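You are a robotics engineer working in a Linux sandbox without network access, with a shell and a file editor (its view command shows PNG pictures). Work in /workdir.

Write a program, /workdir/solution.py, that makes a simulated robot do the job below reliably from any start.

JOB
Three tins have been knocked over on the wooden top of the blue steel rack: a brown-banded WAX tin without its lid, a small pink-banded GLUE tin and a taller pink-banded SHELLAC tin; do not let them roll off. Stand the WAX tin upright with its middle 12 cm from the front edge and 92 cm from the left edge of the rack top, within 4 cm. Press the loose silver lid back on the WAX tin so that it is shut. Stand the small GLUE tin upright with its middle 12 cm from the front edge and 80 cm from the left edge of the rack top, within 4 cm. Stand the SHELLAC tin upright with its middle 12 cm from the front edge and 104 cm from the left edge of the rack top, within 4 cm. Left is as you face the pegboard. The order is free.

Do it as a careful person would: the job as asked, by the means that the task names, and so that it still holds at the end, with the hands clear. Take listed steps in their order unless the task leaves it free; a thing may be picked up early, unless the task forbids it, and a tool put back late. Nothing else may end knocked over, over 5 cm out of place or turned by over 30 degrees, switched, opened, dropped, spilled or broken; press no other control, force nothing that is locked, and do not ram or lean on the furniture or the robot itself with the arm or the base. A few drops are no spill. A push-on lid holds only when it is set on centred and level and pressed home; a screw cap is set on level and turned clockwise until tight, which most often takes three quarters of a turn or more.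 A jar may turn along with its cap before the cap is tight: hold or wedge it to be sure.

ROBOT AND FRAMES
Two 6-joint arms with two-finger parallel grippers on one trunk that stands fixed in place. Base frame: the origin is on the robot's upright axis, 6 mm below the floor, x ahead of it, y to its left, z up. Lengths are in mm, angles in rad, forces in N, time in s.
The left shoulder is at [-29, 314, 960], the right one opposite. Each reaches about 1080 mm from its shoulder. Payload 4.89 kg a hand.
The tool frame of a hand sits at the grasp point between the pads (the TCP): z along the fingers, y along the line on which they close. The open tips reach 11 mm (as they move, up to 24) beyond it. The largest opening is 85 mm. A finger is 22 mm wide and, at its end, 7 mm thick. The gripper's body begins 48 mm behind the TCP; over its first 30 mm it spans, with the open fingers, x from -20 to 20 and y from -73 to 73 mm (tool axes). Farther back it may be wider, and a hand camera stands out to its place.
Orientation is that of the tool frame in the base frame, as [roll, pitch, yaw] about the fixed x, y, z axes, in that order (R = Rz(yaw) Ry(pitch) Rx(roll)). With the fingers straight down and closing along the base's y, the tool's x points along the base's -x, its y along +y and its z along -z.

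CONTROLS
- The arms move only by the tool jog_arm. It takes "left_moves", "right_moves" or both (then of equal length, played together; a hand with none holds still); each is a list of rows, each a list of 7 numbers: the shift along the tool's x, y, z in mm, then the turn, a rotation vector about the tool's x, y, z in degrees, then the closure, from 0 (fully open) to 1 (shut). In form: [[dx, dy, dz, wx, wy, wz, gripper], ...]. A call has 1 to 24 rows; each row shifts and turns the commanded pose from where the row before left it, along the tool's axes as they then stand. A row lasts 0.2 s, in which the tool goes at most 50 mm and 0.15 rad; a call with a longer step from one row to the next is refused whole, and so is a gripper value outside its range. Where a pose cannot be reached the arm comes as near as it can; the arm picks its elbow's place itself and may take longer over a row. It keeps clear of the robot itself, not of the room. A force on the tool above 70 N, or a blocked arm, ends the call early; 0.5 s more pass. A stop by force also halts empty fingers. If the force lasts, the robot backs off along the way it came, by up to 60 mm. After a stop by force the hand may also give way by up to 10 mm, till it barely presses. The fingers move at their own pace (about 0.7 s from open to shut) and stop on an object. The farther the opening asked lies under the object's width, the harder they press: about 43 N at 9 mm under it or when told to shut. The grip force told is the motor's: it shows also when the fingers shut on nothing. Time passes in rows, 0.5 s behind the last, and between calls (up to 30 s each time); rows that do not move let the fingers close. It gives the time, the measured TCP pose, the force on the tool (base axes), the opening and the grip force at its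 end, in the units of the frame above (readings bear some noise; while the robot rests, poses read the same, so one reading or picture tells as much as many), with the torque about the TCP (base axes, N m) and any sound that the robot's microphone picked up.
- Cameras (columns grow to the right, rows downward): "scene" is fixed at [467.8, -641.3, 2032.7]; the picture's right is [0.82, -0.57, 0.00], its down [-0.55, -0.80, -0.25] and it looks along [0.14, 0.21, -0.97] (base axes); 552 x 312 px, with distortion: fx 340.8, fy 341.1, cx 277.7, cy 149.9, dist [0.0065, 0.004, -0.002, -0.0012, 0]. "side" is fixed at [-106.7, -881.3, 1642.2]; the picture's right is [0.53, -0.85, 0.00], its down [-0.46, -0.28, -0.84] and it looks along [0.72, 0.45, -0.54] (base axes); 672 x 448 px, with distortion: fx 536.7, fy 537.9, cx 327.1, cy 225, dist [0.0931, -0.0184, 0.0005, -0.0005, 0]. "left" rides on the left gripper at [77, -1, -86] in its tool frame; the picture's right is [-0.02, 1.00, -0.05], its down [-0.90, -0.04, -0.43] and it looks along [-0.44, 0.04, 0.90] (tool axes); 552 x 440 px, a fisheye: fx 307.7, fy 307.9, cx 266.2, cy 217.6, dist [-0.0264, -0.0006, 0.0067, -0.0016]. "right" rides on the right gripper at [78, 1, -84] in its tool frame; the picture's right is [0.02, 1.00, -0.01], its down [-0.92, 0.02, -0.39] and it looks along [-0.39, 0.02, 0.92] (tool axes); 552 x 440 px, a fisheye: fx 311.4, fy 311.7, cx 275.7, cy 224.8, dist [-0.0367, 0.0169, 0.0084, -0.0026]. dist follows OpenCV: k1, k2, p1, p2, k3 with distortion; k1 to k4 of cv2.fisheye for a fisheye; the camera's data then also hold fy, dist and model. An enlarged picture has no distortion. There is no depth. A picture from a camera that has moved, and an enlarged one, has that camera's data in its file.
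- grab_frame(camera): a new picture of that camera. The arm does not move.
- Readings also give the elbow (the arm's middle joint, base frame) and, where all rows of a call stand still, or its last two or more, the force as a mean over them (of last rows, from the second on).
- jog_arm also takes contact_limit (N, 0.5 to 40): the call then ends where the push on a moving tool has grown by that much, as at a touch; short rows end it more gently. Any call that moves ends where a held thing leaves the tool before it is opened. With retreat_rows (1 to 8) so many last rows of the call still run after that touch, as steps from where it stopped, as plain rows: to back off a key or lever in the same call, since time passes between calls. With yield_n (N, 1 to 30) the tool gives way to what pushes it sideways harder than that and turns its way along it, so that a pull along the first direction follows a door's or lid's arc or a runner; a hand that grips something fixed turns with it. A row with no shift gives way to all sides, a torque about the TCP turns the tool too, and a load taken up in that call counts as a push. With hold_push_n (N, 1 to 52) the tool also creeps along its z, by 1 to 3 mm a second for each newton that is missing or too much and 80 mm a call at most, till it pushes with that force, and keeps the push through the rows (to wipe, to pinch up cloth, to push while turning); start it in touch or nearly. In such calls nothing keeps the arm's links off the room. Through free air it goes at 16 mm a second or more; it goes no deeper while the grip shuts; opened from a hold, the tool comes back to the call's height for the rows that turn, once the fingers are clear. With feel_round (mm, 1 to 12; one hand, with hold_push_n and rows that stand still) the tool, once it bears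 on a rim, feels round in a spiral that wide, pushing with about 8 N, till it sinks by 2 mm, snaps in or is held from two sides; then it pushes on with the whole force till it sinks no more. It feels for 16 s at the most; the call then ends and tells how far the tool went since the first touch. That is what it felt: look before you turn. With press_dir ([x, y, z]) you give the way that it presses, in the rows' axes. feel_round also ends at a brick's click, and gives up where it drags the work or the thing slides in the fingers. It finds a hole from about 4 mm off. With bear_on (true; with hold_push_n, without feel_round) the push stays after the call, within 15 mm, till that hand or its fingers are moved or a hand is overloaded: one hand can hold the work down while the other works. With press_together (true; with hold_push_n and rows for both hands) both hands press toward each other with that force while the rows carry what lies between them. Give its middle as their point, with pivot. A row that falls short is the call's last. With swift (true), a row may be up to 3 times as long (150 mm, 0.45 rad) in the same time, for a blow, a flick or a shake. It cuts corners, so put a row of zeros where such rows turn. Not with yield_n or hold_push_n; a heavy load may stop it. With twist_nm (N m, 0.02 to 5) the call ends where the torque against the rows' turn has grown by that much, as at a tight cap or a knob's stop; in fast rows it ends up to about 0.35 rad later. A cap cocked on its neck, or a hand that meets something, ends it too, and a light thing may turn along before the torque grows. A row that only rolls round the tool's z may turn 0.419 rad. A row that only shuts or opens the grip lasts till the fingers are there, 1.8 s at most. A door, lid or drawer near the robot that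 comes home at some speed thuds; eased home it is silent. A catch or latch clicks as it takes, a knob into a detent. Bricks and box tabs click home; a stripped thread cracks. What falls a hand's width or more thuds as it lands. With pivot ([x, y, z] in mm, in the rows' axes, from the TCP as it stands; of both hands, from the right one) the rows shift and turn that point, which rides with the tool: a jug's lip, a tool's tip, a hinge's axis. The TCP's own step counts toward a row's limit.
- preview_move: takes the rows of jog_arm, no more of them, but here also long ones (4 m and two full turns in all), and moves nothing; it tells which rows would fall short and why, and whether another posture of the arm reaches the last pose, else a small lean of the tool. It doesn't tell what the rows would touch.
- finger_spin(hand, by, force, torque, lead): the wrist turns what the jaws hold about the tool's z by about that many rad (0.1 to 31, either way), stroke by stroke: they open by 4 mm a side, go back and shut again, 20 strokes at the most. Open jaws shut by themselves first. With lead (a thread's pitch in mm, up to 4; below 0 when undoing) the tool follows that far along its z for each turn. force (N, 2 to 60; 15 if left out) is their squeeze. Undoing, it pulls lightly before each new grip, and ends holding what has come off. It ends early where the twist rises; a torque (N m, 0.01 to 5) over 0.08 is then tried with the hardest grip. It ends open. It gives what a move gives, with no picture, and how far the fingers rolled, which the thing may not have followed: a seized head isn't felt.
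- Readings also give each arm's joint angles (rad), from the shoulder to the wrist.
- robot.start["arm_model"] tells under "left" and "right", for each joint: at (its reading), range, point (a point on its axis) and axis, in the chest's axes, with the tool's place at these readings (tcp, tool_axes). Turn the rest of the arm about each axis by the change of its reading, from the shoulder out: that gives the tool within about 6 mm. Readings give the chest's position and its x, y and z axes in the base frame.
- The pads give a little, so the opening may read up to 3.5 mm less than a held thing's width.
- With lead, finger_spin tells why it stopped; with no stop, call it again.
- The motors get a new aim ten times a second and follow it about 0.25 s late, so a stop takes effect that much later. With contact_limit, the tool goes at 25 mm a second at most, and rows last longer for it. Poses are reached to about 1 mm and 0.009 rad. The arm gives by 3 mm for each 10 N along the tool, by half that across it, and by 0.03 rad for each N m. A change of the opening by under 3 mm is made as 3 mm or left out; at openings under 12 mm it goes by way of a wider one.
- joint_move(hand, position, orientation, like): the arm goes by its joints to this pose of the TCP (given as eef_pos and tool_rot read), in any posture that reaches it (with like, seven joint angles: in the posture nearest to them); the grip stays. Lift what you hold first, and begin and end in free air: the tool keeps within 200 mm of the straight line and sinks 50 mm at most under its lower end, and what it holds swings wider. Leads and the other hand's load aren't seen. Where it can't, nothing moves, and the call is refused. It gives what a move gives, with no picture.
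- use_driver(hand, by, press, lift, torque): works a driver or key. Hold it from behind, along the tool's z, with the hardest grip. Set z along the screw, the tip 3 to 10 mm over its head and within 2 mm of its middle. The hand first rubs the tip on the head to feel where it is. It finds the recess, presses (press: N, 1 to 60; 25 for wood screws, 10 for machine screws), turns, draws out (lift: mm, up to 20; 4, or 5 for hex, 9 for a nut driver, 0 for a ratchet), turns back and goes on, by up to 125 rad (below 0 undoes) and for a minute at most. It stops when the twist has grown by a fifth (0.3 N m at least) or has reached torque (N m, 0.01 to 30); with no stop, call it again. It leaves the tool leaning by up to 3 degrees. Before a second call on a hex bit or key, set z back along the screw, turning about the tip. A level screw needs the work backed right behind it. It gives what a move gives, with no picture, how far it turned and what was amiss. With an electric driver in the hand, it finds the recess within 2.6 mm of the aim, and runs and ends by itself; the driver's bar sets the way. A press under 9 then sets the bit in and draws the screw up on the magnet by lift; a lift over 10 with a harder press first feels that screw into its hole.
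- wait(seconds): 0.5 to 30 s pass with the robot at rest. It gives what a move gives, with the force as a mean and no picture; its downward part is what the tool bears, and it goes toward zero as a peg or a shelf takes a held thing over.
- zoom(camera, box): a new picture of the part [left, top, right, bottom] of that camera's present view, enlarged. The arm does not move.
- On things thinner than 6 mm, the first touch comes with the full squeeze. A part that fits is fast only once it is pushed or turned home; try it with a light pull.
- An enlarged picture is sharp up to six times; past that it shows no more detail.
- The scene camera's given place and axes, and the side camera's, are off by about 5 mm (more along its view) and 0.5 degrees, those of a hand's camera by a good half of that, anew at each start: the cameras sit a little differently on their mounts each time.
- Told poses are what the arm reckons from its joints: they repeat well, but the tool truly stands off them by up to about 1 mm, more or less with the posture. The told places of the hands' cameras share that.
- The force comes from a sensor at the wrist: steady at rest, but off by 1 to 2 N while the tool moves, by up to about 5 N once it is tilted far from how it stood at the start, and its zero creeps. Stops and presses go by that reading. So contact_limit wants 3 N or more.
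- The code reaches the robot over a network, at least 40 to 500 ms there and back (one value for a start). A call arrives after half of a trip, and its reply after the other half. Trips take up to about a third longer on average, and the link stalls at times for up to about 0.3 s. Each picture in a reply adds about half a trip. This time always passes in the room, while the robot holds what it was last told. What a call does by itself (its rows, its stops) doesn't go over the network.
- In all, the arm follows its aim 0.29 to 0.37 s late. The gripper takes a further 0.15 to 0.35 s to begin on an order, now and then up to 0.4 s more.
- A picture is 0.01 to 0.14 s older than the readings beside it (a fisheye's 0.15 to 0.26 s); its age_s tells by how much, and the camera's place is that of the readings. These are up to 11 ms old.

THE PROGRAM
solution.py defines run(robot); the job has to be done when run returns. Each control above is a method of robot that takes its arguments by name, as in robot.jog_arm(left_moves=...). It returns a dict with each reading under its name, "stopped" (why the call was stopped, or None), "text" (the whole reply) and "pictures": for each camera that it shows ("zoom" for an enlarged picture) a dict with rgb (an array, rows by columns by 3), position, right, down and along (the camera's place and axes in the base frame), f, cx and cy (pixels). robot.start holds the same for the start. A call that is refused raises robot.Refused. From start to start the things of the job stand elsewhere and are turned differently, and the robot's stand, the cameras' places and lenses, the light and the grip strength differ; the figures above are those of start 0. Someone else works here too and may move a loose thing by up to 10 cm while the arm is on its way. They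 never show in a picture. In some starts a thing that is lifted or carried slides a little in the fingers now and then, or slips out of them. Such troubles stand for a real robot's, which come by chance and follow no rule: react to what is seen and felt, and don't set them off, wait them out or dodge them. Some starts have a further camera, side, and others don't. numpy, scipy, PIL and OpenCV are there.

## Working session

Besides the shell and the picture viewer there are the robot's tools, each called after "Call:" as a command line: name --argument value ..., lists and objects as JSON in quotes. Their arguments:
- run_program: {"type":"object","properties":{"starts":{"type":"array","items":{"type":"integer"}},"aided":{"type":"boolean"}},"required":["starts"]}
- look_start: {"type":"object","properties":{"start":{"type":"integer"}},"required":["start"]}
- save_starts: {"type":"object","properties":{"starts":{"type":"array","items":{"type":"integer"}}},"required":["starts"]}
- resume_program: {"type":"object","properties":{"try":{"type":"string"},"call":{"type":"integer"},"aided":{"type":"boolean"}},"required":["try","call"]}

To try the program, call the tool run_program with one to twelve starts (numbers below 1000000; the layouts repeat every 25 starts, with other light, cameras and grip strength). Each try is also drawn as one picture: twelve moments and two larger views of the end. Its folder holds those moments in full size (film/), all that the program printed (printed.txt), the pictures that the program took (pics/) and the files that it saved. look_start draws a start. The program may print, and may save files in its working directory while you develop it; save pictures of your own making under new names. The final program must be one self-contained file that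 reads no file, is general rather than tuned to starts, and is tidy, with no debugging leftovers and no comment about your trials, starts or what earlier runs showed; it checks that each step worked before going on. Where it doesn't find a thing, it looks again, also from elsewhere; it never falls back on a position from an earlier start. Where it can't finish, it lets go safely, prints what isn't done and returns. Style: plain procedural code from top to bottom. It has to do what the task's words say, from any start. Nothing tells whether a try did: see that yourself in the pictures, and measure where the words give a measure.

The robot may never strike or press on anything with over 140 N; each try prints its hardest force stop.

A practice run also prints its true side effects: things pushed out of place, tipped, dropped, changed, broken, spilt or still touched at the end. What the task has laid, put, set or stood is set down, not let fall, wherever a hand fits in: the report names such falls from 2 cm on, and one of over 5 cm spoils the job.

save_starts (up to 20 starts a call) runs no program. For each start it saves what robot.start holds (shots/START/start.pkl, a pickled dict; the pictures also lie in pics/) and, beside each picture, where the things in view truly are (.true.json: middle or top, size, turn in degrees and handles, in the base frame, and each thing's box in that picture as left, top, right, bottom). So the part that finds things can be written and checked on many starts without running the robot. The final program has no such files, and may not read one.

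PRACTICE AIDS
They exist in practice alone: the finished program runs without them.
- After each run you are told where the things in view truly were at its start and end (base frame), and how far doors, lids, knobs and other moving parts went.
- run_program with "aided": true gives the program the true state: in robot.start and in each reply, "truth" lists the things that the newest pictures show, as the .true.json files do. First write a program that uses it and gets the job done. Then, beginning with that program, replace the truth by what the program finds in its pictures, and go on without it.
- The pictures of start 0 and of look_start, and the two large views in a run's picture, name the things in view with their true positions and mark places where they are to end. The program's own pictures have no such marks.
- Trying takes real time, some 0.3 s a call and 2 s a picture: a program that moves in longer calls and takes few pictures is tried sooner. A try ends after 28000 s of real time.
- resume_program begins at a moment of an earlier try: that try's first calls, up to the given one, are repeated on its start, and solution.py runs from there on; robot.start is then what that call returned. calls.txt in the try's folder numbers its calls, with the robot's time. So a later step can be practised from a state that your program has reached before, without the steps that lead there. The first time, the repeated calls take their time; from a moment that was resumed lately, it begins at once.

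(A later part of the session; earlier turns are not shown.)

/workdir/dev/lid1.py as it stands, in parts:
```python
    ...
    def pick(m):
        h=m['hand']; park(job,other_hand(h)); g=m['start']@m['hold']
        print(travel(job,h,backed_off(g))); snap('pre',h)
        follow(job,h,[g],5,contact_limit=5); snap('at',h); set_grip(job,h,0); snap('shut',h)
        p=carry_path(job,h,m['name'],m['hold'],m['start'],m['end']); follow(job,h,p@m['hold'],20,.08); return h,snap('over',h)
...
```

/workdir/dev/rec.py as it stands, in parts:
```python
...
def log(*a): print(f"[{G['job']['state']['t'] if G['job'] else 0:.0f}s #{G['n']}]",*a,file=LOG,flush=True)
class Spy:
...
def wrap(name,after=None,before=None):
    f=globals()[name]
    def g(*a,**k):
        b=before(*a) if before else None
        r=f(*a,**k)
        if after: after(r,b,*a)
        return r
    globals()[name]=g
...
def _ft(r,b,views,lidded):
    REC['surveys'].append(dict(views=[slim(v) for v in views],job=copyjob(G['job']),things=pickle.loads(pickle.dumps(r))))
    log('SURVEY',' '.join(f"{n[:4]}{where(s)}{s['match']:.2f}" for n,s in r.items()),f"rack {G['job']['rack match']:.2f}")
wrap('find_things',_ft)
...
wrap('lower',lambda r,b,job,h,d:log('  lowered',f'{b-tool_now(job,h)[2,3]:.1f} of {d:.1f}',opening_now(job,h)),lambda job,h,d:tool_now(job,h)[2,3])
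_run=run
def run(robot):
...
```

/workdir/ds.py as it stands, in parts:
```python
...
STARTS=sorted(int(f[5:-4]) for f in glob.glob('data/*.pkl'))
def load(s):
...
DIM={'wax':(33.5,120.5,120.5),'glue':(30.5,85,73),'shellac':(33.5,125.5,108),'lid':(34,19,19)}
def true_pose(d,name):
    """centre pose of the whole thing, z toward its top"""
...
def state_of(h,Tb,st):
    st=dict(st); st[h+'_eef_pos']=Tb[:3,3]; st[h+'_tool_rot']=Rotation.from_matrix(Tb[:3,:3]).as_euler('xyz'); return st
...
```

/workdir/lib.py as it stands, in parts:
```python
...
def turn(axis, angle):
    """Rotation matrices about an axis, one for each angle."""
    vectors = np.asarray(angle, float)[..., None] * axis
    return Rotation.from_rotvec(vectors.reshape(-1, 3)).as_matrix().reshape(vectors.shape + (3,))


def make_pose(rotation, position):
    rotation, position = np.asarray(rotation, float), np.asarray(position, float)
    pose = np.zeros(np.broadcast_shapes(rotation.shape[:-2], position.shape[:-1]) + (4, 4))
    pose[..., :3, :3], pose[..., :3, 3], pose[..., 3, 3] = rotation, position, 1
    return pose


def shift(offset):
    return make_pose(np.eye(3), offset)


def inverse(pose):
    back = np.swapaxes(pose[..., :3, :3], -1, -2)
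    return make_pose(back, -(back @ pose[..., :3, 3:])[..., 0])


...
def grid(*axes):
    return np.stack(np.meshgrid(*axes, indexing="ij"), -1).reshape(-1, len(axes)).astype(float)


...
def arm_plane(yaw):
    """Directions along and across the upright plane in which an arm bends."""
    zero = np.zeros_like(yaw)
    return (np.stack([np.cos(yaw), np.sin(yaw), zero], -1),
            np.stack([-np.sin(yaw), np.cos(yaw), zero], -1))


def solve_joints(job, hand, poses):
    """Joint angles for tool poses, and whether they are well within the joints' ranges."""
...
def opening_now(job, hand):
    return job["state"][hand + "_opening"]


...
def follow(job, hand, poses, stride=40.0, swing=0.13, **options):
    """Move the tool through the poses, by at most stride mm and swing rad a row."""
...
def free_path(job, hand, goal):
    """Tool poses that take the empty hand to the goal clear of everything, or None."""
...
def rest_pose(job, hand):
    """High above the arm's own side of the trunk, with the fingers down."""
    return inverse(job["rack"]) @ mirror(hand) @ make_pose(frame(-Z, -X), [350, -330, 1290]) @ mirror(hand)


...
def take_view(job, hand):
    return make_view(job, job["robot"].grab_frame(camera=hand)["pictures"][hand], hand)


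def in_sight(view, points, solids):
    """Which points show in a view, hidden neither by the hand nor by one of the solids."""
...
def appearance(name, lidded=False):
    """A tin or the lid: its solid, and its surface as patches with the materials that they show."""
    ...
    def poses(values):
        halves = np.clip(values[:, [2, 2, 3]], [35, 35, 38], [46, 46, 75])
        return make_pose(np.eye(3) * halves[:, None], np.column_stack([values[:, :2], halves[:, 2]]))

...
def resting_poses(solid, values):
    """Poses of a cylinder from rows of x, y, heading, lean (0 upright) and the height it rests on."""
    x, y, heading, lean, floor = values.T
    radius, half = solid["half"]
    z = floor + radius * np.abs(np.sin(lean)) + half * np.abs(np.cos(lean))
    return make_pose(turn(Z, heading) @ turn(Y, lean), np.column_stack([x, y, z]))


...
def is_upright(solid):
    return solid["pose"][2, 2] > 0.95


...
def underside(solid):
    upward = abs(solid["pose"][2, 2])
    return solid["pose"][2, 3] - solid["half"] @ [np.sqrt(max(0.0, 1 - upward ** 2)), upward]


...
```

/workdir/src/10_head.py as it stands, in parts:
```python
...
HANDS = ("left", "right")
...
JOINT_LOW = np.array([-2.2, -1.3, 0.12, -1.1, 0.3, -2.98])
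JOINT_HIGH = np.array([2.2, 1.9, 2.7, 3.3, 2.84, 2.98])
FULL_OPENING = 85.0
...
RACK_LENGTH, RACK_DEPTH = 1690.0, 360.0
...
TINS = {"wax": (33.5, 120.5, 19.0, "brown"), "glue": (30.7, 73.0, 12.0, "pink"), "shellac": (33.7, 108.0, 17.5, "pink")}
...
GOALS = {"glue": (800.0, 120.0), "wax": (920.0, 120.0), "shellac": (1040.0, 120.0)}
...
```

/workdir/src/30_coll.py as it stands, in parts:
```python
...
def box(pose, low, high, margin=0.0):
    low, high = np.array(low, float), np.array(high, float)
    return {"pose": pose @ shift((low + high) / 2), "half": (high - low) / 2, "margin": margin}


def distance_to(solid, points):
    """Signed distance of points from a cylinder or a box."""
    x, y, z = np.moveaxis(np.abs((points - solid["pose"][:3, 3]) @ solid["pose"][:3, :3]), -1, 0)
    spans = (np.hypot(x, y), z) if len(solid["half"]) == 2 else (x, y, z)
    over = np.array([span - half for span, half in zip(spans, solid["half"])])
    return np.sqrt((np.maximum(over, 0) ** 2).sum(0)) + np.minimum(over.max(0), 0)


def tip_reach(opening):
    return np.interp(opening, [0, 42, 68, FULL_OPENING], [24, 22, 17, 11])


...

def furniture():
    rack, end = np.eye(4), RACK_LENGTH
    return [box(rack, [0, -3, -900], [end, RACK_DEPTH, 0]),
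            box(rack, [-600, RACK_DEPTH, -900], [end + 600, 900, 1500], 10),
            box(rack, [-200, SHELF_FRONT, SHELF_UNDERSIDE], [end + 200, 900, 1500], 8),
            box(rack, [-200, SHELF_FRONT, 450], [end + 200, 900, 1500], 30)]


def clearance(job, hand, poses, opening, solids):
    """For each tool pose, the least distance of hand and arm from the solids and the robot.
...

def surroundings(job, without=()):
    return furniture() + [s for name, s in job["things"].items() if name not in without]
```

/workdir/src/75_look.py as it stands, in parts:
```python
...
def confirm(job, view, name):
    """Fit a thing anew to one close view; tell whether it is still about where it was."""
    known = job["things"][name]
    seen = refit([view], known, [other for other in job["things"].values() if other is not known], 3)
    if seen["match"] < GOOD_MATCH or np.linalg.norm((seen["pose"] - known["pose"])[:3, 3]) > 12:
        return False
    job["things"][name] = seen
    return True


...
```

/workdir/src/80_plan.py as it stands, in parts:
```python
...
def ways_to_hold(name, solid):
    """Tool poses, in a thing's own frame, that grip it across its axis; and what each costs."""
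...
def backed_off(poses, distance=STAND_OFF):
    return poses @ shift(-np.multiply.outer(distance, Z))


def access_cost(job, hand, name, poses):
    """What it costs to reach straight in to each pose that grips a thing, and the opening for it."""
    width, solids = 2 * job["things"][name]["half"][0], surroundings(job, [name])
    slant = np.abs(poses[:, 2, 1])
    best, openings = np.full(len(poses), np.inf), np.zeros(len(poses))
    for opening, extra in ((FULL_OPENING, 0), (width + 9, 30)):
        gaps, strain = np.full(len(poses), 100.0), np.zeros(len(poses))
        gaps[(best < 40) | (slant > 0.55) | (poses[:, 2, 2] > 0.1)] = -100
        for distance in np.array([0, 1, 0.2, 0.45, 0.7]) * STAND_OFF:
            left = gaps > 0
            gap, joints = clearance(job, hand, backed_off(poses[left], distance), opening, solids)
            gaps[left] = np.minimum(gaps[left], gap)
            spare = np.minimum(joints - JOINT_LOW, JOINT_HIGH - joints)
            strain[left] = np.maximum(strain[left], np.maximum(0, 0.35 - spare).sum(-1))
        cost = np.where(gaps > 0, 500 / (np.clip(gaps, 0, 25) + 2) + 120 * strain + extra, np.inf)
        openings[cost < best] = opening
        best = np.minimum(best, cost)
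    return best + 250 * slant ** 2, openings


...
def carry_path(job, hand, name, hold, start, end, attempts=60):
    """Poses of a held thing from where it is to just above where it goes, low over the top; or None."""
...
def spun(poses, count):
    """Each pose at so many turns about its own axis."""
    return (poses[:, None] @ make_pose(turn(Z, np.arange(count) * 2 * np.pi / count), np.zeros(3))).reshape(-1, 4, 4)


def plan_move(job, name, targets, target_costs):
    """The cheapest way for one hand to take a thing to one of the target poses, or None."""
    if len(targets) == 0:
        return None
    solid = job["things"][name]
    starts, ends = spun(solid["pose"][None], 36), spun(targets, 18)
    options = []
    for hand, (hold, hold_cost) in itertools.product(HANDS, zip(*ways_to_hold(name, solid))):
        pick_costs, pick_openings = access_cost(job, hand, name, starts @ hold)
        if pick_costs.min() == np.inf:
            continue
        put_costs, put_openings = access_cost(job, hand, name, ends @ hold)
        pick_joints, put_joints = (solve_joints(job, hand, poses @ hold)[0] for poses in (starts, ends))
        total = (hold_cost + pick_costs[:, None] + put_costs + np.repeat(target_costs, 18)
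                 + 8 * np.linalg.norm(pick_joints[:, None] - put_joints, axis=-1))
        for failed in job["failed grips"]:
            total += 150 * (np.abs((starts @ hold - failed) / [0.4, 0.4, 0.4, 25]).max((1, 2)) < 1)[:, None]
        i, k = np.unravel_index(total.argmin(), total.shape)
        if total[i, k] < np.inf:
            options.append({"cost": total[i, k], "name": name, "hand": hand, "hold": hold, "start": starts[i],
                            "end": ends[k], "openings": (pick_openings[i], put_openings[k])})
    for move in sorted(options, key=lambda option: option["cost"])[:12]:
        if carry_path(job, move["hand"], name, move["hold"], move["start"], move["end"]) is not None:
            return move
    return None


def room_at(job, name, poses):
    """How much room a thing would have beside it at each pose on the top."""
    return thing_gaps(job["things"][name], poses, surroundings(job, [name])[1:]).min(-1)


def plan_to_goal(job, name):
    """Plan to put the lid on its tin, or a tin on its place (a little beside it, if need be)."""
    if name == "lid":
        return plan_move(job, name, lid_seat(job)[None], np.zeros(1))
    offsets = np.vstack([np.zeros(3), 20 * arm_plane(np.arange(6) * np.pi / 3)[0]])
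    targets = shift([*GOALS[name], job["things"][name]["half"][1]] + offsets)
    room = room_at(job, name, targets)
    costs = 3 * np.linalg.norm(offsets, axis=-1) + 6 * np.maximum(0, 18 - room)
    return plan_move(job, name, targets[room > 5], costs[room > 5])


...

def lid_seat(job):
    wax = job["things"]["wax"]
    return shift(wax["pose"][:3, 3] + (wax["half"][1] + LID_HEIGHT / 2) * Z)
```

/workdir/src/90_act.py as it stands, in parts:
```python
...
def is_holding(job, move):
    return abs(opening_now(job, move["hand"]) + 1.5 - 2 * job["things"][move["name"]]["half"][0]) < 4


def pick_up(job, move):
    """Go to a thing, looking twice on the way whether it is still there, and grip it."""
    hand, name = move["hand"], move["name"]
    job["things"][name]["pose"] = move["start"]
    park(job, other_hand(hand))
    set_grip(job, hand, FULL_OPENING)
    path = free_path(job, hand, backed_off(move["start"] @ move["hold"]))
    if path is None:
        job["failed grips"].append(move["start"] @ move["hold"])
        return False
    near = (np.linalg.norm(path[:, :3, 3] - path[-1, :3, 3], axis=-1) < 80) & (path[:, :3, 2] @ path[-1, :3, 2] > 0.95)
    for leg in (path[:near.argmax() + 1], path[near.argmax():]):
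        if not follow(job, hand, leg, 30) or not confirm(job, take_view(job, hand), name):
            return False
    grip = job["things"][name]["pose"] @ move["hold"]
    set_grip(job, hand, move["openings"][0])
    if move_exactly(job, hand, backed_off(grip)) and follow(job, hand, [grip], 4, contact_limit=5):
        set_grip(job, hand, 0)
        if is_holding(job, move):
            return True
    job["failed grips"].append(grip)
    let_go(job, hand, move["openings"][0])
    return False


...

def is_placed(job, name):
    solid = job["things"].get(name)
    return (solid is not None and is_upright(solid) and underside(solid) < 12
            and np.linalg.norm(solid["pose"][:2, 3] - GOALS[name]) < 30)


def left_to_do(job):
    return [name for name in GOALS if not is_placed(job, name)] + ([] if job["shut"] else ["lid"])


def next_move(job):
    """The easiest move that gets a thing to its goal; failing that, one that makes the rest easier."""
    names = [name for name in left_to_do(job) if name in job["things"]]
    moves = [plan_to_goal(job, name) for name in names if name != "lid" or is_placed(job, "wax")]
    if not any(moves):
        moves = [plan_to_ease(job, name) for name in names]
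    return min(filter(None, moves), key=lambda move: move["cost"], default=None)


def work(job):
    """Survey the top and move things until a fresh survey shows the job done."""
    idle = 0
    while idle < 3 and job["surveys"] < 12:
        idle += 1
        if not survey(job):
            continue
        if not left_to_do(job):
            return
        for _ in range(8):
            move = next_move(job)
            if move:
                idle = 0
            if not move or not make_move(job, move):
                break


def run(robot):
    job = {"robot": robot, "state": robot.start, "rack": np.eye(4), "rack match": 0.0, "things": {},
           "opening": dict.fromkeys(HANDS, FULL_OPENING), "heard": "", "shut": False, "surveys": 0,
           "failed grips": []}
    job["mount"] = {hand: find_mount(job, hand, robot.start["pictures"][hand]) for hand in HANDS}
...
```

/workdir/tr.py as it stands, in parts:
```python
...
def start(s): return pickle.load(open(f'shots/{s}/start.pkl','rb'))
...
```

```bash
cd /workdir && python - <<'E'
import pickle
st=pickle.load(open('shots/0/start.pkl','rb'))
print(str(st['arm_model']['right'])[:1200])
E
```

```text
{'at': [-0.56025, -0.41818, 0.0, 1.4001, 0.98157, 1.5708, -0.55955], 'range': [[-2.96706, 2.96706], [-1.65806, 1.95477], [0.0, 0.0], [0.03491, 2.86234], [-1.15192, 4.76475], [-2.96706, 2.96706], [-3.05433, 3.05433]], 'point': [[60.0, -420.0, 0.0], [133.3, -303.1, 0.0], [133.3, -303.1, 0.0], [-82.5, -322.4, 388.4], [193.7, -495.6, 606.1], [261.2, -388.0, 606.1], [345.8, -441.1, 506.1]], 'axis': [[0.0, 0.0, 1.0], [0.5314, 0.8471, 0.0], [0.0, 0.0, 0.0], [0.5314, 0.8471, 0.0], [-0.5314, -0.8471, 0.0], [-0.8471, 0.5314, 0.0004], [-0.0003, 0.0003, -1.0]], 'slides': [False, False, False, False, False, False, False], 'tcp':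 [345.8, -441.1, 364.0], 'tool_axes': [[-1.0, 0.0007, 0.0003], [0.0007, 1.0, 0.0003], [-0.0003, 0.0003, -1.0]]}
```

```bash
cd /workdir && python - <<'E'
p='src/10_head.py'; s=open(p).read()
s=s.replace("2.7, 3.3, 2.84","2.7, 4.1, 2.84")
open(p,'w').write(s)

p='src/30_coll.py'; s=open(p).read()
s=s.replace('''    return [box(rack, [0, -3, -900], [end, RACK_DEPTH, 0]),
''','''    """The rack top first; then what lies below it, the pegboard and the shelves."""
    rack, end = np.eye(4), RACK_LENGTH
    return [box(rack, [0, -3, -900], [end, RACK_DEPTH, 0]),
            box(rack, [-600, -900, -900], [end + 600, 0, -90]),
''').replace('''def furniture():
    rack, end = np.eye(4), RACK_LENGTH
''','def furniture():\n')
a=s.index('def distance_to'); b=s.index('def tip_reach')
s=s[:a]+'''def distance_to(solid, points):
    """Signed distance of points from a cylinder or a box."""
    back = solid["pose"][:3, :3].T
    spans = np.abs(back @ points.reshape(-1, 3).T - back @ solid["pose"][:3, 3:])
    if len(solid["half"]) == 2:
        spans = np.array([np.sqrt(spans[0] ** 2 + spans[1] ** 2), spans[2]])
    over = spans - solid["half"][:, None]
    return (np.sqrt((np.maximum(over, 0) ** 2).sum(0)) + np.minimum(over.max(0), 0)).reshape(points.shape[:-1])


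'''+s[b:]
open(p,'w').write(s)

p='src/80_plan.py'; s=open(p).read()
a=s.index('def plan_move'); b=s.index('def room_at')
s=s[:a]+'''def plan_move(job, name, targets, target_costs):
    """The cheapest way for one hand to take a thing to one of the target poses, or None."""
    if len(targets) == 0:
        return None
    solid = job["things"][name]
    holds, hold_costs = ways_to_hold(name, solid)
    starts, ends = spun(solid["pose"][None], 36), spun(targets, 18)
    grips = starts @ holds[:, None]
    picks = []
    for hand in HANDS:
        costs, openings = np.reshape(access_cost(job, hand, name, grips.reshape(-1, 4, 4)), (2, len(holds), -1))
        for failed in job["failed grips"]:
            costs += 150 * (np.abs((grips - failed) / [0.4, 0.4, 0.4, 25]).max((2, 3)) < 1)
        picks += zip(costs + hold_costs[:, None], openings, holds, [hand] * len(holds))
    options, lowest = [], 1e4
    for pick_costs, pick_openings, hold, hand in sorted(picks, key=lambda pick: pick[0].min()):
        if pick_costs.min() + target_costs.min() > lowest + 10:
            break
        put_costs, put_openings = access_cost(job, hand, name, ends @ hold)
        pick_joints, put_joints = (solve_joints(job, hand, poses @ hold)[0] for poses in (starts, ends))
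        total = (pick_costs[:, None] + put_costs + np.repeat(target_costs, 18)
                 + 8 * np.linalg.norm(pick_joints[:, None] - put_joints, axis=-1))
        i, k = np.unravel_index(total.argmin(), total.shape)
        if total[i, k] < lowest - 5 and len(options) < 15:
            options.append({"cost": np.inf, "name": name, "hand": hand, "hold": hold, "start": starts[i],
                            "end": ends[k], "openings": (pick_openings[i], put_openings[k])})
            if carry_path(job, hand, name, hold, starts[i], ends[k]) is not None:
                options[-1]["cost"] = lowest = total[i, k]
    return next((move for move in options if move["cost"] == lowest), None)


'''+s[b:]
a=s.index('def plan_to_goal'); b=s.index('def lid_seat')
s=s[:a]+'''def is_placed(job, name):
    solid = job["things"].get(name)
    return (solid is not None and is_upright(solid) and underside(solid) < 12
            and np.linalg.norm(solid["pose"][:2, 3] - GOALS[name]) < 30)


def hindrance(job, name, poses):
    """How much a thing at each pose would be in the way of the tins that are still to be moved."""
    cost = np.zeros(len(poses))
    for other in GOALS:
        if other != name and other in job["things"] and not is_placed(job, other):
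            for spot, reach in ((GOALS[other], 85), (job["things"][other]["pose"][:2, 3], 140)):
                cost += 7 * np.maximum(0, reach - np.linalg.norm(poses[:, :2, 3] - spot, axis=-1))
    return cost


def plan_to_goal(job, name):
    """Plan to put the lid on its tin, or a tin on its place (a little beside it, if need be)."""
    if name == "lid":
        return plan_move(job, name, lid_seat(job)[None], np.zeros(1)) if is_placed(job, "wax") else None
    offsets = np.vstack([np.zeros(3), 20 * arm_plane(np.arange(6) * np.pi / 3)[0]])
    targets = shift([*GOALS[name], job["things"][name]["half"][1]] + offsets)
    room = room_at(job, name, targets)
    costs = 3 * np.linalg.norm(offsets, axis=-1) + 6 * np.maximum(0, 18 - room) + hindrance(job, name, targets[:1])
    return plan_move(job, name, targets[room > 5], costs[room > 5])


def plan_to_ease(job, name):
    """Plan to put a thing where it is easier to take, or less in the way."""
    def awkwardness(poses):
        away = np.linalg.norm(poses[:, :2, 3] - GOALS.get(name, GOALS["wax"]), axis=-1)
        stance = 100 * (1 - poses[:, 2, 2]) + 80 * np.maximum(poses[:, 1, 2], -0.6)
        return 0.3 * away + stance + 2 * np.maximum(0, poses[:, 1, 3] - 130) + hindrance(job, name, poses)

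    solid = job["things"][name]
    headings = [] if name == "lid" else np.arange(12) * np.pi / 6
    stances = [(0, 0)] + [(heading, np.pi / 2) for heading in headings]
    spots = grid(np.arange(680, 1260, 30), (75, 125))
    targets = resting_poses(solid, np.array([(*spot, *stance, 0) for stance in stances for spot in spots]))
    costs = np.where(room_at(job, name, targets) > 22, awkwardness(targets), np.inf)
    rank = costs.reshape(len(stances), -1).argsort().argsort().ravel()
    better = (costs < awkwardness(solid["pose"][None]) - 20) & (rank < np.where(targets[:, 2, 2] > 0.5, 8, 2))
    return plan_move(job, name, targets[better], costs[better] + 100)


'''+s[b:]
open(p,'w').write(s)

p='src/90_act.py'; s=open(p).read()
a=s.index('def is_placed'); b=s.index('def left_to_do')
s=s[:a]+s[b:]
a=s.index('def next_move'); b=s.index('def work')
s=s[:a]+'''def next_move(job):
    """The easiest move that brings the job on, or None."""
    def cheapest(moves):
        return min(filter(None, moves), key=lambda move: move["cost"], default=None)

    waiting = [name for name in left_to_do(job) if name in job["things"]]
    direct = {name: plan_to_goal(job, name) for name in waiting}
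    move = cheapest(direct.values())
    if move is None or move["cost"] > 250:
        move = cheapest([move] + [plan_to_ease(job, name) for name in waiting if name != "lid" and not direct[name]])
    if move is None and waiting:
        others = [name for name in job["things"] if name == "lid" or name in TINS and name not in waiting]
        move = cheapest([plan_to_ease(job, name) for name in others])
    return move


'''+s[b:]
s=s.replace('''    return abs(opening_now(job, move["hand"]) + 1.5 - 2 * job["things"][move["name"]]["half"][0]) < 4''','''    return -14 < opening_now(job, move["hand"]) - 2 * job["things"][move["name"]]["half"][0] < 3''')
s=s.replace('''    for leg in (path[:near.argmax() + 1], path[near.argmax():]):
        if not follow(job, hand, leg, 30) or not confirm(job, take_view(job, hand), name):
            return False
''','''    for leg in (path[:near.argmax() + 1], path[near.argmax():]):
        if not follow(job, hand, leg, 30):
            return False
        view = take_view(job, hand)
        shows = in_sight(view, move["start"][None, :3, 3], others_than(job, name))[0]
        if (shows or (leg[-1] == path[-1]).all()) and not confirm(job, view, name):
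            return False
''')
open(p,'w').write(s)
p='src/75_look.py'; s=open(p).read()
s=s.replace('[other for other in job["things"].values() if other is not known]','others_than(job, name)')
open(p,'w').write(s)
p='src/30_coll.py'; s=open(p).read()
a=s.index('def surroundings')
s=s[:a]+'''def others_than(job, name):
    return [solid for key, solid in job["things"].items() if key != name]


def surroundings(job, without=None):
    return furniture() + others_than(job, without)
'''
open(p,'w').write(s)
import glob
for p in glob.glob('src/*.py')+['t_plan.py']:
    s=open(p).read().replace("surroundings(job, [name])","surroundings(job, name)").replace("surroundings(job,[m['name']])","surroundings(job,m['name'])"); open(p,'w').write(s)
p='dev/rec.py'; s=open(p).read()
s=s.replace("_run=run","wrap('set_grip',lambda r,b,job,h,o:log('  shut',opening_now(job,h),job['state'][h+'_finger_force'],job['state'][h+'_wrist_force']) if o==0 else None)\n_run=run")
s=s.replace("""f"{n[:4]}{where(s)}{s['match']:.2f}" for n,s in r.items())""","""f"{n[:4]}{where(s)}{s['match']:.2f}" if 'candle' not in n else 'c' for n,s in r.items())""")
open(p,'w').write(s)
E
cat > t_plan.py <<'E'
from ds import *
import time,sys
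from multiprocessing import Pool
def load_job(s):
    d=load(s); job=pickle.load(open(f'/tmp/job{s}.pkl','rb')); M=inverse(job['rack'])@d['rack']
    M[2,3]=0
    for n in DIM: job['things'][n]=dict(appearance(n)[0],pose=M@true_pose(d,n))
    t=d['T']['wicks box']; h=np.array(t['size'])/2
    job['things']['carton']=box(M@make_pose(turn(Z,np.radians(t['ryaw'])),t['c']),-h,h,2)
    for h in HANDS: job['state']=state_of(h,job['rack']@rest_pose(job,h),job['state'])
    job.update({'failed grips':[],'shut':False}); return job
def where(P): return f"({P[0,3]:.0f},{P[1,3]:.0f}"+(')' if P[2,2]>.9 else f",L{np.degrees(np.arctan2(P[1,2],P[0,2])):.0f})" if P[2,2]>-.9 else ',INV)')
def desc(job,m):
    H=m['hold']; so=surroundings(job,m['name']); g=[clearance(job,m['hand'],(m[k]@H)[None],o,so)[0][0] for k,o in zip(('start','end'),m['openings'])]
    return f"{m['name'][0]}{m['hand'][0].upper()} c{m['cost']:.0f} a{np.degrees(np.arccos(-H[2,2])):.0f} z{H[2,3]:.0f} g{g[0]:.0f}"
def play(job):
    o=''
    for k in range(9):
        if not left_to_do(job): return True,o
        m=next_move(job)
        if not m: return False,o+' STUCK '+' '.join(n+where(job['things'][n]['pose']) for n in left_to_do(job))
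        o+=desc(job,m)
        if free_path(job,m['hand'],backed_off(m['start']@m['hold'])) is None: o+=' NOPATH | '; job['failed grips'].append(m['start']@m['hold']); continue
        n=m['name']; job['things'][n]['pose']=m['end']
        if n=='lid' and m['end'][2,3]>30:
            job['shut']=True; del job['things']['lid']; job['things']['wax']=dict(appearance('wax',True)[0],pose=shift(9.5*Z)@job['things']['wax']['pose'])
        elif n=='lid' or np.linalg.norm(m['end'][:2,3]-GOALS[n])>1: o+='>'+where(m['end'])
        o+=' | '
    return False,o+' LOOP'
def one(s):
    t0=time.time(); return f'{s:2d} '+play(load_job(s))[1]+f'{time.time()-t0:.0f}s'
if __name__=='__main__': print('\n'.join(Pool(2).map(one,[int(a) for a in sys.argv[1:]] or STARTS,1)))
E
python build.py dev/rec.py; export OMP_NUM_THREADS=1 OPENBLAS_NUM_THREADS=1; python t_plan.py
```

```text
 0 gR c54 a45 z9 g22 | wR c56 a60 z8 g27 | sR c57 a60 z3 g20 | lR c70 a0 z12 g11 | 7s
 1 sR c44 a60 z3 g32 | gR c56 a0 z6 g13 | wR c55 a45 z32 g26 | lR c70 a0 z12 g11 | 7s
 2 sL c60 a60 z27 g19 | wL c356 a90 z8 g4>(950,75,L-90) | gL c60 a60 z14 g17 | wL c88 a60 z48 g16 | lL c98 a15 z15 g12 | 10s
 3 sR c45 a60 z11 g26 | gR c54 a60 z6 g15 | wL c56 a60 z8 g52 | lL c100 a15 z15 g11 | 7s
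 4 gR c46 a60 z6 g19 | sR c50 a60 z3 g21 | wL c78 a45 z48 g13 | lL c99 a15 z15 g12 | 7s
 5 gR c42 a60 z6 g23 | wR c44 a60 z8 g24 | lL c101 a15 z15 g11 | sR c211 a60 z35 g7 | 4s
 6 sR c48 a60 z11 g24 | gR c54 a45 z9 g28 | wR c56 a45 z32 g26 | lR c70 a0 z12 g11 | 8s
 7 sR c43 a60 z3 g37 | gR c47 a60 z6 g21 | wR c55 a45 z32 g28 | lR c73 a0 z12 g10 | 7s
 8 gR c45 a60 z6 g20 | wR c42 a60 z8 g29 | sR c73 a60 z3 g19 | lL c101 a15 z15 g11 | 6s
 9 gR c40 a60 z6 g32 | sR c62 a60 z3 g14 | wL c80 a60 z0 g14 | lR c98 a15 z15 g12 | 10s
10 gL c52 a45 z9 g27 | wR c43 a60 z8 g29 | sR c82 a60 z3 g10 | lL c97 a15 z15 g12 | 5s
11 gR c45 a60 z6 g20 | wR c42 a60 z8 g26 | sR c68 a60 z3 g19 | lL c98 a15 z15 g12 | 6s
12 gR c52 a60 z6 g25 | wR c67 a45 z32 g15 | lR c73 a0 z12 g10 | sR c90 a75 z3 g10 | 6s
13 wR c71 a45 z32 g18 | lR c73 a0 z12 g10 | gR c73 a60 z6 g14 | sR c79 a60 z3 g11 | 6s
14 sR c48 a60 z3 g19 | wR c178 a45 z48 g3 | gR c69 a60 z6 g17 | lR c70 a0 z12 g11 | 2s
15 sR c49 a60 z11 g22 | wR c60 a60 z8 g19 | gR c70 a45 z9 g19 | lL c101 a15 z15 g11 | 8s
16 sR c47 a60 z11 g24 | wR c84 a45 z48 g10 | gR c48 a0 z6 g17 | lR c70 a0 z12 g11 | 4s
17 gR c41 a60 z6 g24 | wR c44 a60 z8 g24 | sR c63 a60 z3 g18 | lL c101 a15 z15 g11 | 5s
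18 wL c47 a60 z8 g49 | gL c104 a45 z9 g16 | lL c104 a15 z15 g11 | sR c153 a45 z32 g6 | 5s
19 sR c55 a60 z3 g21 | wR c139 a45 z30 g9 | gR c68 a60 z6 g18 | lR c70 a0 z12 g11 | 10s
21 sR c44 a60 z11 g28 | wL c88 a60 z8 g10 | gL c65 a45 z9 g25 | lL c100 a15 z15 g11 | 5s
22 sR c51 a60 z3 g18 | gR c52 a45 z9 g26 | wR c56 a45 z32 g28 | lR c70 a0 z12 g11 | 8s
23 gR c41 a60 z6 g24 | sR c47 a60 z11 g29 | wL c58 a60 z8 g35 | lR c98 a15 z15 g12 | 7s
24 gR c48 a60 z6 g25 | wR c53 a60 z8 g33 | lR c73 a0 z12 g10 | sR c104 a45 z32 g11 | 5s
45 gR c54 a60 z6 g14 | wR c42 a60 z8 g38 | lL c100 a15 z15 g11 | sR c142 a60 z11 g5 | 5s
```

Call:
run_program --starts '[100,102,105,113,114,118,119,120]' --aided true

```text
start 100: the program ran to its end; ended at 455 s after 192 calls; force stops 0; side effects: none; picture: runs/012_start100/film.png
truly, at the start (base frame, mm): wax tin middle [715.0, -246.0, 969.0], turned -90.0 degrees; steel rack top top [730.0, -434.0, 821.0], turned -90.0 degrees; glue tin middle [630.0, -245.0, 945.0], turned -90.0 degrees; shellac tin middle [660.0, -822.0, 855.0], turned -94.0 degrees; glue tin lid middle [630.0, -245.0, 988.0], turned -90.0 degrees
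truly, at the end (base frame, mm): wax tin middle [670.0, -508.0, 881.0], turned -120.0 degrees; steel rack top top [730.0, -434.0, 821.0], turned -90.0 degrees; glue tin middle [669.0, -388.0, 858.0], turned 163.0 degrees; shellac tin middle [673.0, -628.0, 875.0], turned -119.0 degrees
gR! wR sR gR! gR! lR gR surveys 5

start 102: the program ran to its end; ended at 1466 s after 544 calls; force stops 0; side effects: none; picture: runs/012_start102/film.png
truly, at the start (base frame, mm): wax tin middle [771.0, 309.0, 842.0], turned -118.0 degrees; steel rack top top [832.0, 233.0, 809.0], turned -45.0 degrees; glue tin middle [627.0, 294.0, 846.0], turned -45.0 degrees; shellac tin middle [995.0, -28.0, 863.0], turned -45.0 degrees; chalk paint tin lid middle [619.0, 596.0, 1136.0], turned -68.0 degrees; chalk paint tin lid middle [708.0, 508.0, 1136.0], turned 24.0 degrees
truly, at the end (base frame, mm): wax tin middle [843.0, 137.0, 869.0], turned 11.0 degrees; steel rack top top [832.0, 233.0, 809.0], turned -45.0 degrees; glue tin middle [756.0, 219.0, 846.0], turned -63.0 degrees; shellac tin middle [926.0, 50.0, 863.0], turned -12.0 degrees; chalk paint tin lid middle [619.0, 596.0, 1136.0], turned -68.0 degrees; chalk paint tin lid middle [708.0, 508.0, 1136.0], turned 24.0 degrees; chalk paint tin middle [619.0, 596.0, 1073.0], turned -68.0 degrees
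truly, parts that move: white pail bail turns from 0 (shut) to 236 (open) degrees: -0 at the start, -0 to -0 on the way, -0 at the end
Not done: the WAX tin is not shut.
sL wL gL wL lL! lL! lL! lL! lL! lL! lL! lL! lL! lL! lL! lL! surveys 12

start 105: the program ran to its end; ended at 309 s after 148 calls; force stops 0; side effects: none; picture: runs/012_start105/film.png
truly, at the start (base frame, mm): wax tin middle [708.0, 357.0, 958.0], turned -49.0 degrees; steel rack top top [845.0, 234.0, 806.0], turned -43.0 degrees; glue tin middle [640.0, 294.0, 935.0], turned -66.0 degrees; shellac tin middle [1024.0, -28.0, 860.0], turned -43.0 degrees; chalk paint tin lid middle [632.0, 589.0, 1132.0], turned 47.0 degrees; chalk paint tin lid middle [700.0, 518.0, 1132.0], turned -56.0 degrees; chalk paint tin middle [632.0, 589.0, 1069.0], turned 47.0 degrees; chalk paint tin middle [700.0, 518.0, 1069.0], turned -56.0 degrees; chalk paint tin lid middle [781.0, 440.0, 1132.0], turned -8.0 degrees; chalk paint tin middle [781.0, 440.0, 1069.0], turned -8.0 degrees; glue tin lid middle [640.0, 294.0, 977.0], turned -66.0 degrees; narrow paint brush middle [496.0, 777.0, 1296.0], turned -43.0 degrees; oil tin middle [844.0, 390.0, 1313.0], turned -64.0 degrees; chalk paint tin lid middle [864.0, 365.0, 1132.0], turned -64.0 degrees; oil tin lid middle [844.0, 390.0, 1366.0], turned -64.0 degrees; wicks box middle [611.0, 386.0, 852.0], turned -49.0 degrees
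truly, at the end (base frame, mm): wax tin middle [858.0, 141.0, 866.0], turned -53.0 degrees; steel rack top top [845.0, 234.0, 806.0], turned -43.0 degrees; glue tin middle [769.0, 221.0, 842.0], turned -73.0 degrees; shellac tin middle [946.0, 57.0, 860.0], turned -34.0 degrees; chalk paint tin lid middle [632.0, 589.0, 1132.0], turned 47.0 degrees; chalk paint tin lid middle [700.0, 518.0, 1132.0], turned -56.0 degrees; chalk paint tin middle [632.0, 589.0, 1069.0], turned 47.0 degrees
gR wR lR! lL sR surveys 3

start 113: the program ran to its end; ended at 381 s after 167 calls; force stops 0; side effects: none; picture: runs/012_start113/film.png
truly, at the start (base frame, mm): wax tin middle [696.0, -377.0, 845.0], turned -2.0 degrees; steel rack top top [712.0, -496.0, 812.0], turned -92.0 degrees; glue tin middle [610.0, -326.0, 841.0], turned -1.0 degrees; shellac tin middle [645.0, -902.0, 845.0], turned -20.0 degrees
truly, at the end (base frame, mm): wax tin middle [649.0, -569.0, 872.0], turned -57.0 degrees; steel rack top top [712.0, -496.0, 812.0], turned -92.0 degrees; glue tin middle [655.0, -449.0, 848.0], turned -37.0 degrees; shellac tin middle [645.0, -689.0, 865.0], turned -63.0 degrees
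wR! wR! sR wR lR gR surveys 4

start 114: the program ran to its end; ended at 232 s after 110 calls; force stops 0; side effects: none; picture: runs/012_start114/film.png
truly, at the start (base frame, mm): wax tin middle [677.0, -295.0, 854.0], turned 0.0 degrees; steel rack top top [720.0, -409.0, 820.0], turned -90.0 degrees; glue tin middle [604.0, -279.0, 851.0], turned -9.0 degrees; shellac tin middle [649.0, -855.0, 874.0], turned -90.0 degrees; chalk paint tin lid middle [828.0, -437.0, 1147.0], turned -9.0 degrees; webbing roll middle [841.0, -491.0, 1307.0], turned 143.0 degrees
truly, at the end (base frame, mm): wax tin middle [659.0, -483.0, 881.0], turned -23.0 degrees; steel rack top top [720.0, -409.0, 820.0], turned -90.0 degrees; glue tin middle [657.0, -363.0, 857.0], turned -29.0 degrees; shellac tin middle [658.0, -603.0, 874.0], turned -65.0 degrees
sR wR lR gR surveys 2

start 118: the program ran to its end; ended at 1081 s after 483 calls; force stops 0; side effects: none; picture: runs/012_start118/film.png
truly, at the start (base frame, mm): wax tin middle [707.0, 274.0, 957.0], turned -47.0 degrees; steel rack top top [847.0, 146.0, 813.0], turned -47.0 degrees; glue tin middle [599.0, 193.0, 843.0], turned -43.0 degrees; shellac tin middle [1067.0, -117.0, 867.0], turned -47.0 degrees; chalk paint tin lid middle [658.0, 526.0, 1139.0], turned 4.0 degrees; chalk paint tin lid middle [721.0, 444.0, 1139.0], turned -65.0 degrees; chalk paint tin middle [658.0, 526.0, 1076.0], turned 4.0 degrees; chalk paint tin middle [721.0, 444.0, 1076.0], turned -65.0 degrees
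truly, at the end (base frame, mm): wax tin middle [850.0, 50.0, 873.0], turned -47.0 degrees; steel rack top top [847.0, 146.0, 813.0], turned -47.0 degrees; glue tin middle [599.0, 193.0, 843.0], turned -43.0 degrees; shellac tin middle [1067.0, -117.0, 867.0], turned -47.0 degrees; chalk paint tin lid middle [658.0, 526.0, 1139.0], turned 4.0 degrees; chalk paint tin lid middle [721.0, 444.0, 1139.0], turned -65.0 degrees; chalk paint tin middle [658.0, 526.0, 1076.0], turned 4.0 degrees; narrow paint brush middle [540.0, 715.0, 1303.0], turned -47.0 degrees; chalk paint tin middle [721.0, 444.0, 1076.0], turned -65.0 degrees
truly, parts that move: white pail bail turns from 0 (shut) to 236 (open) degrees: -0 at the start, -0 to -0 on the way, -0 at the end
Not done: the GLUE tin is not on its place.
Not done: the SHELLAC tin is not on its place.
Not done: the WAX tin is not shut.
wL! wL lL! lL! lL! lL! lL! lL! lL! lL! lL! lL! lL! surveys 12

start 119: the program ran to its end; ended at 302 s after 121 calls; force stops 0; side effects: none; picture: runs/012_start119/film.png
truly, at the start (base frame, mm): wax tin middle [726.0, -397.0, 854.0], turned 175.0 degrees; steel rack top top [703.0, -516.0, 820.0], turned -94.0 degrees; glue tin middle [557.0, -341.0, 851.0], turned -7.0 degrees; shellac tin middle [595.0, -1004.0, 874.0], turned -94.0 degrees
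truly, at the end (base frame, mm): wax tin middle [811.0, -492.0, 854.0], turned -2.0 degrees; steel rack top top [703.0, -516.0, 820.0], turned -94.0 degrees; glue tin middle [648.0, -469.0, 857.0], turned 50.0 degrees; shellac tin middle [627.0, -706.0, 874.0], turned -82.0 degrees
Not done: the WAX tin is not on its place.
Not done: the WAX tin is not shut.
sR wR! gR noplan noplan noplan noplan surveys 5

start 120: the program ran to its end; ended at 396 s after 186 calls; force stops 0; side effects: none; picture: runs/012_start120/film.png
truly, at the start (base frame, mm): wax tin middle [614.0, 398.0, 966.0], turned -39.0 degrees; steel rack top top [790.0, 294.0, 816.0], turned -39.0 degrees; glue tin middle [557.0, 338.0, 943.0], turned -128.0 degrees; shellac tin middle [1034.0, 51.0, 869.0], turned -39.0 degrees; chalk paint tin lid middle [550.0, 632.0, 1142.0], turned 18.0 degrees; chalk paint tin lid middle [645.0, 564.0, 1142.0], turned -36.0 degrees; glue tin lid middle [557.0, 338.0, 985.0], turned -128.0 degrees; chalk paint tin middle [550.0, 632.0, 1079.0], turned 18.0 degrees; chalk paint tin middle [645.0, 564.0, 1079.0], turned -36.0 degrees; chalk paint tin lid middle [724.0, 508.0, 1142.0], turned -60.0 degrees; oil tin middle [779.0, 450.0, 1323.0], turned -60.0 degrees; oil tin lid middle [779.0, 450.0, 1376.0], turned -60.0 degrees; chalk paint tin middle [724.0, 508.0, 1079.0], turned -60.0 degrees; chalk paint tin lid middle [807.0, 437.0, 1142.0], turned -14.0 degrees; wicks box middle [521.0, 415.0, 861.0], turned -39.0 degrees; narrow paint brush middle [406.0, 814.0, 1306.0], turned -39.0 degrees
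truly, at the end (base frame, mm): wax tin middle [810.0, 202.0, 876.0], turned -47.0 degrees; steel rack top top [790.0, 294.0, 816.0], turned -39.0 degrees; glue tin middle [717.0, 277.0, 852.0], turned -135.0 degrees; shellac tin middle [903.0, 124.0, 869.0], turned -2.0 degrees; chalk paint tin lid middle [550.0, 632.0, 1142.0], turned 18.0 degrees; chalk paint tin lid middle [645.0, 564.0, 1142.0], turned -36.0 degrees; chalk paint tin middle [550.0, 632.0, 1079.0], turned 18.0 degrees; chalk paint tin middle [645.0, 564.0, 1079.0], turned -36.0 degrees; chalk paint tin lid middle [724.0, 508.0, 1142.0], turned -60.0 degrees; oil tin middle [779.0, 450.0, 1323.0], turned -60.0 degrees
truly, parts that move: white pail bail turns from 0 (shut) to 236 (open) degrees: -0 at the start, -0 to -0 on the way, -0 at the end
gR wR lR! lL! lL sR surveys 4
```

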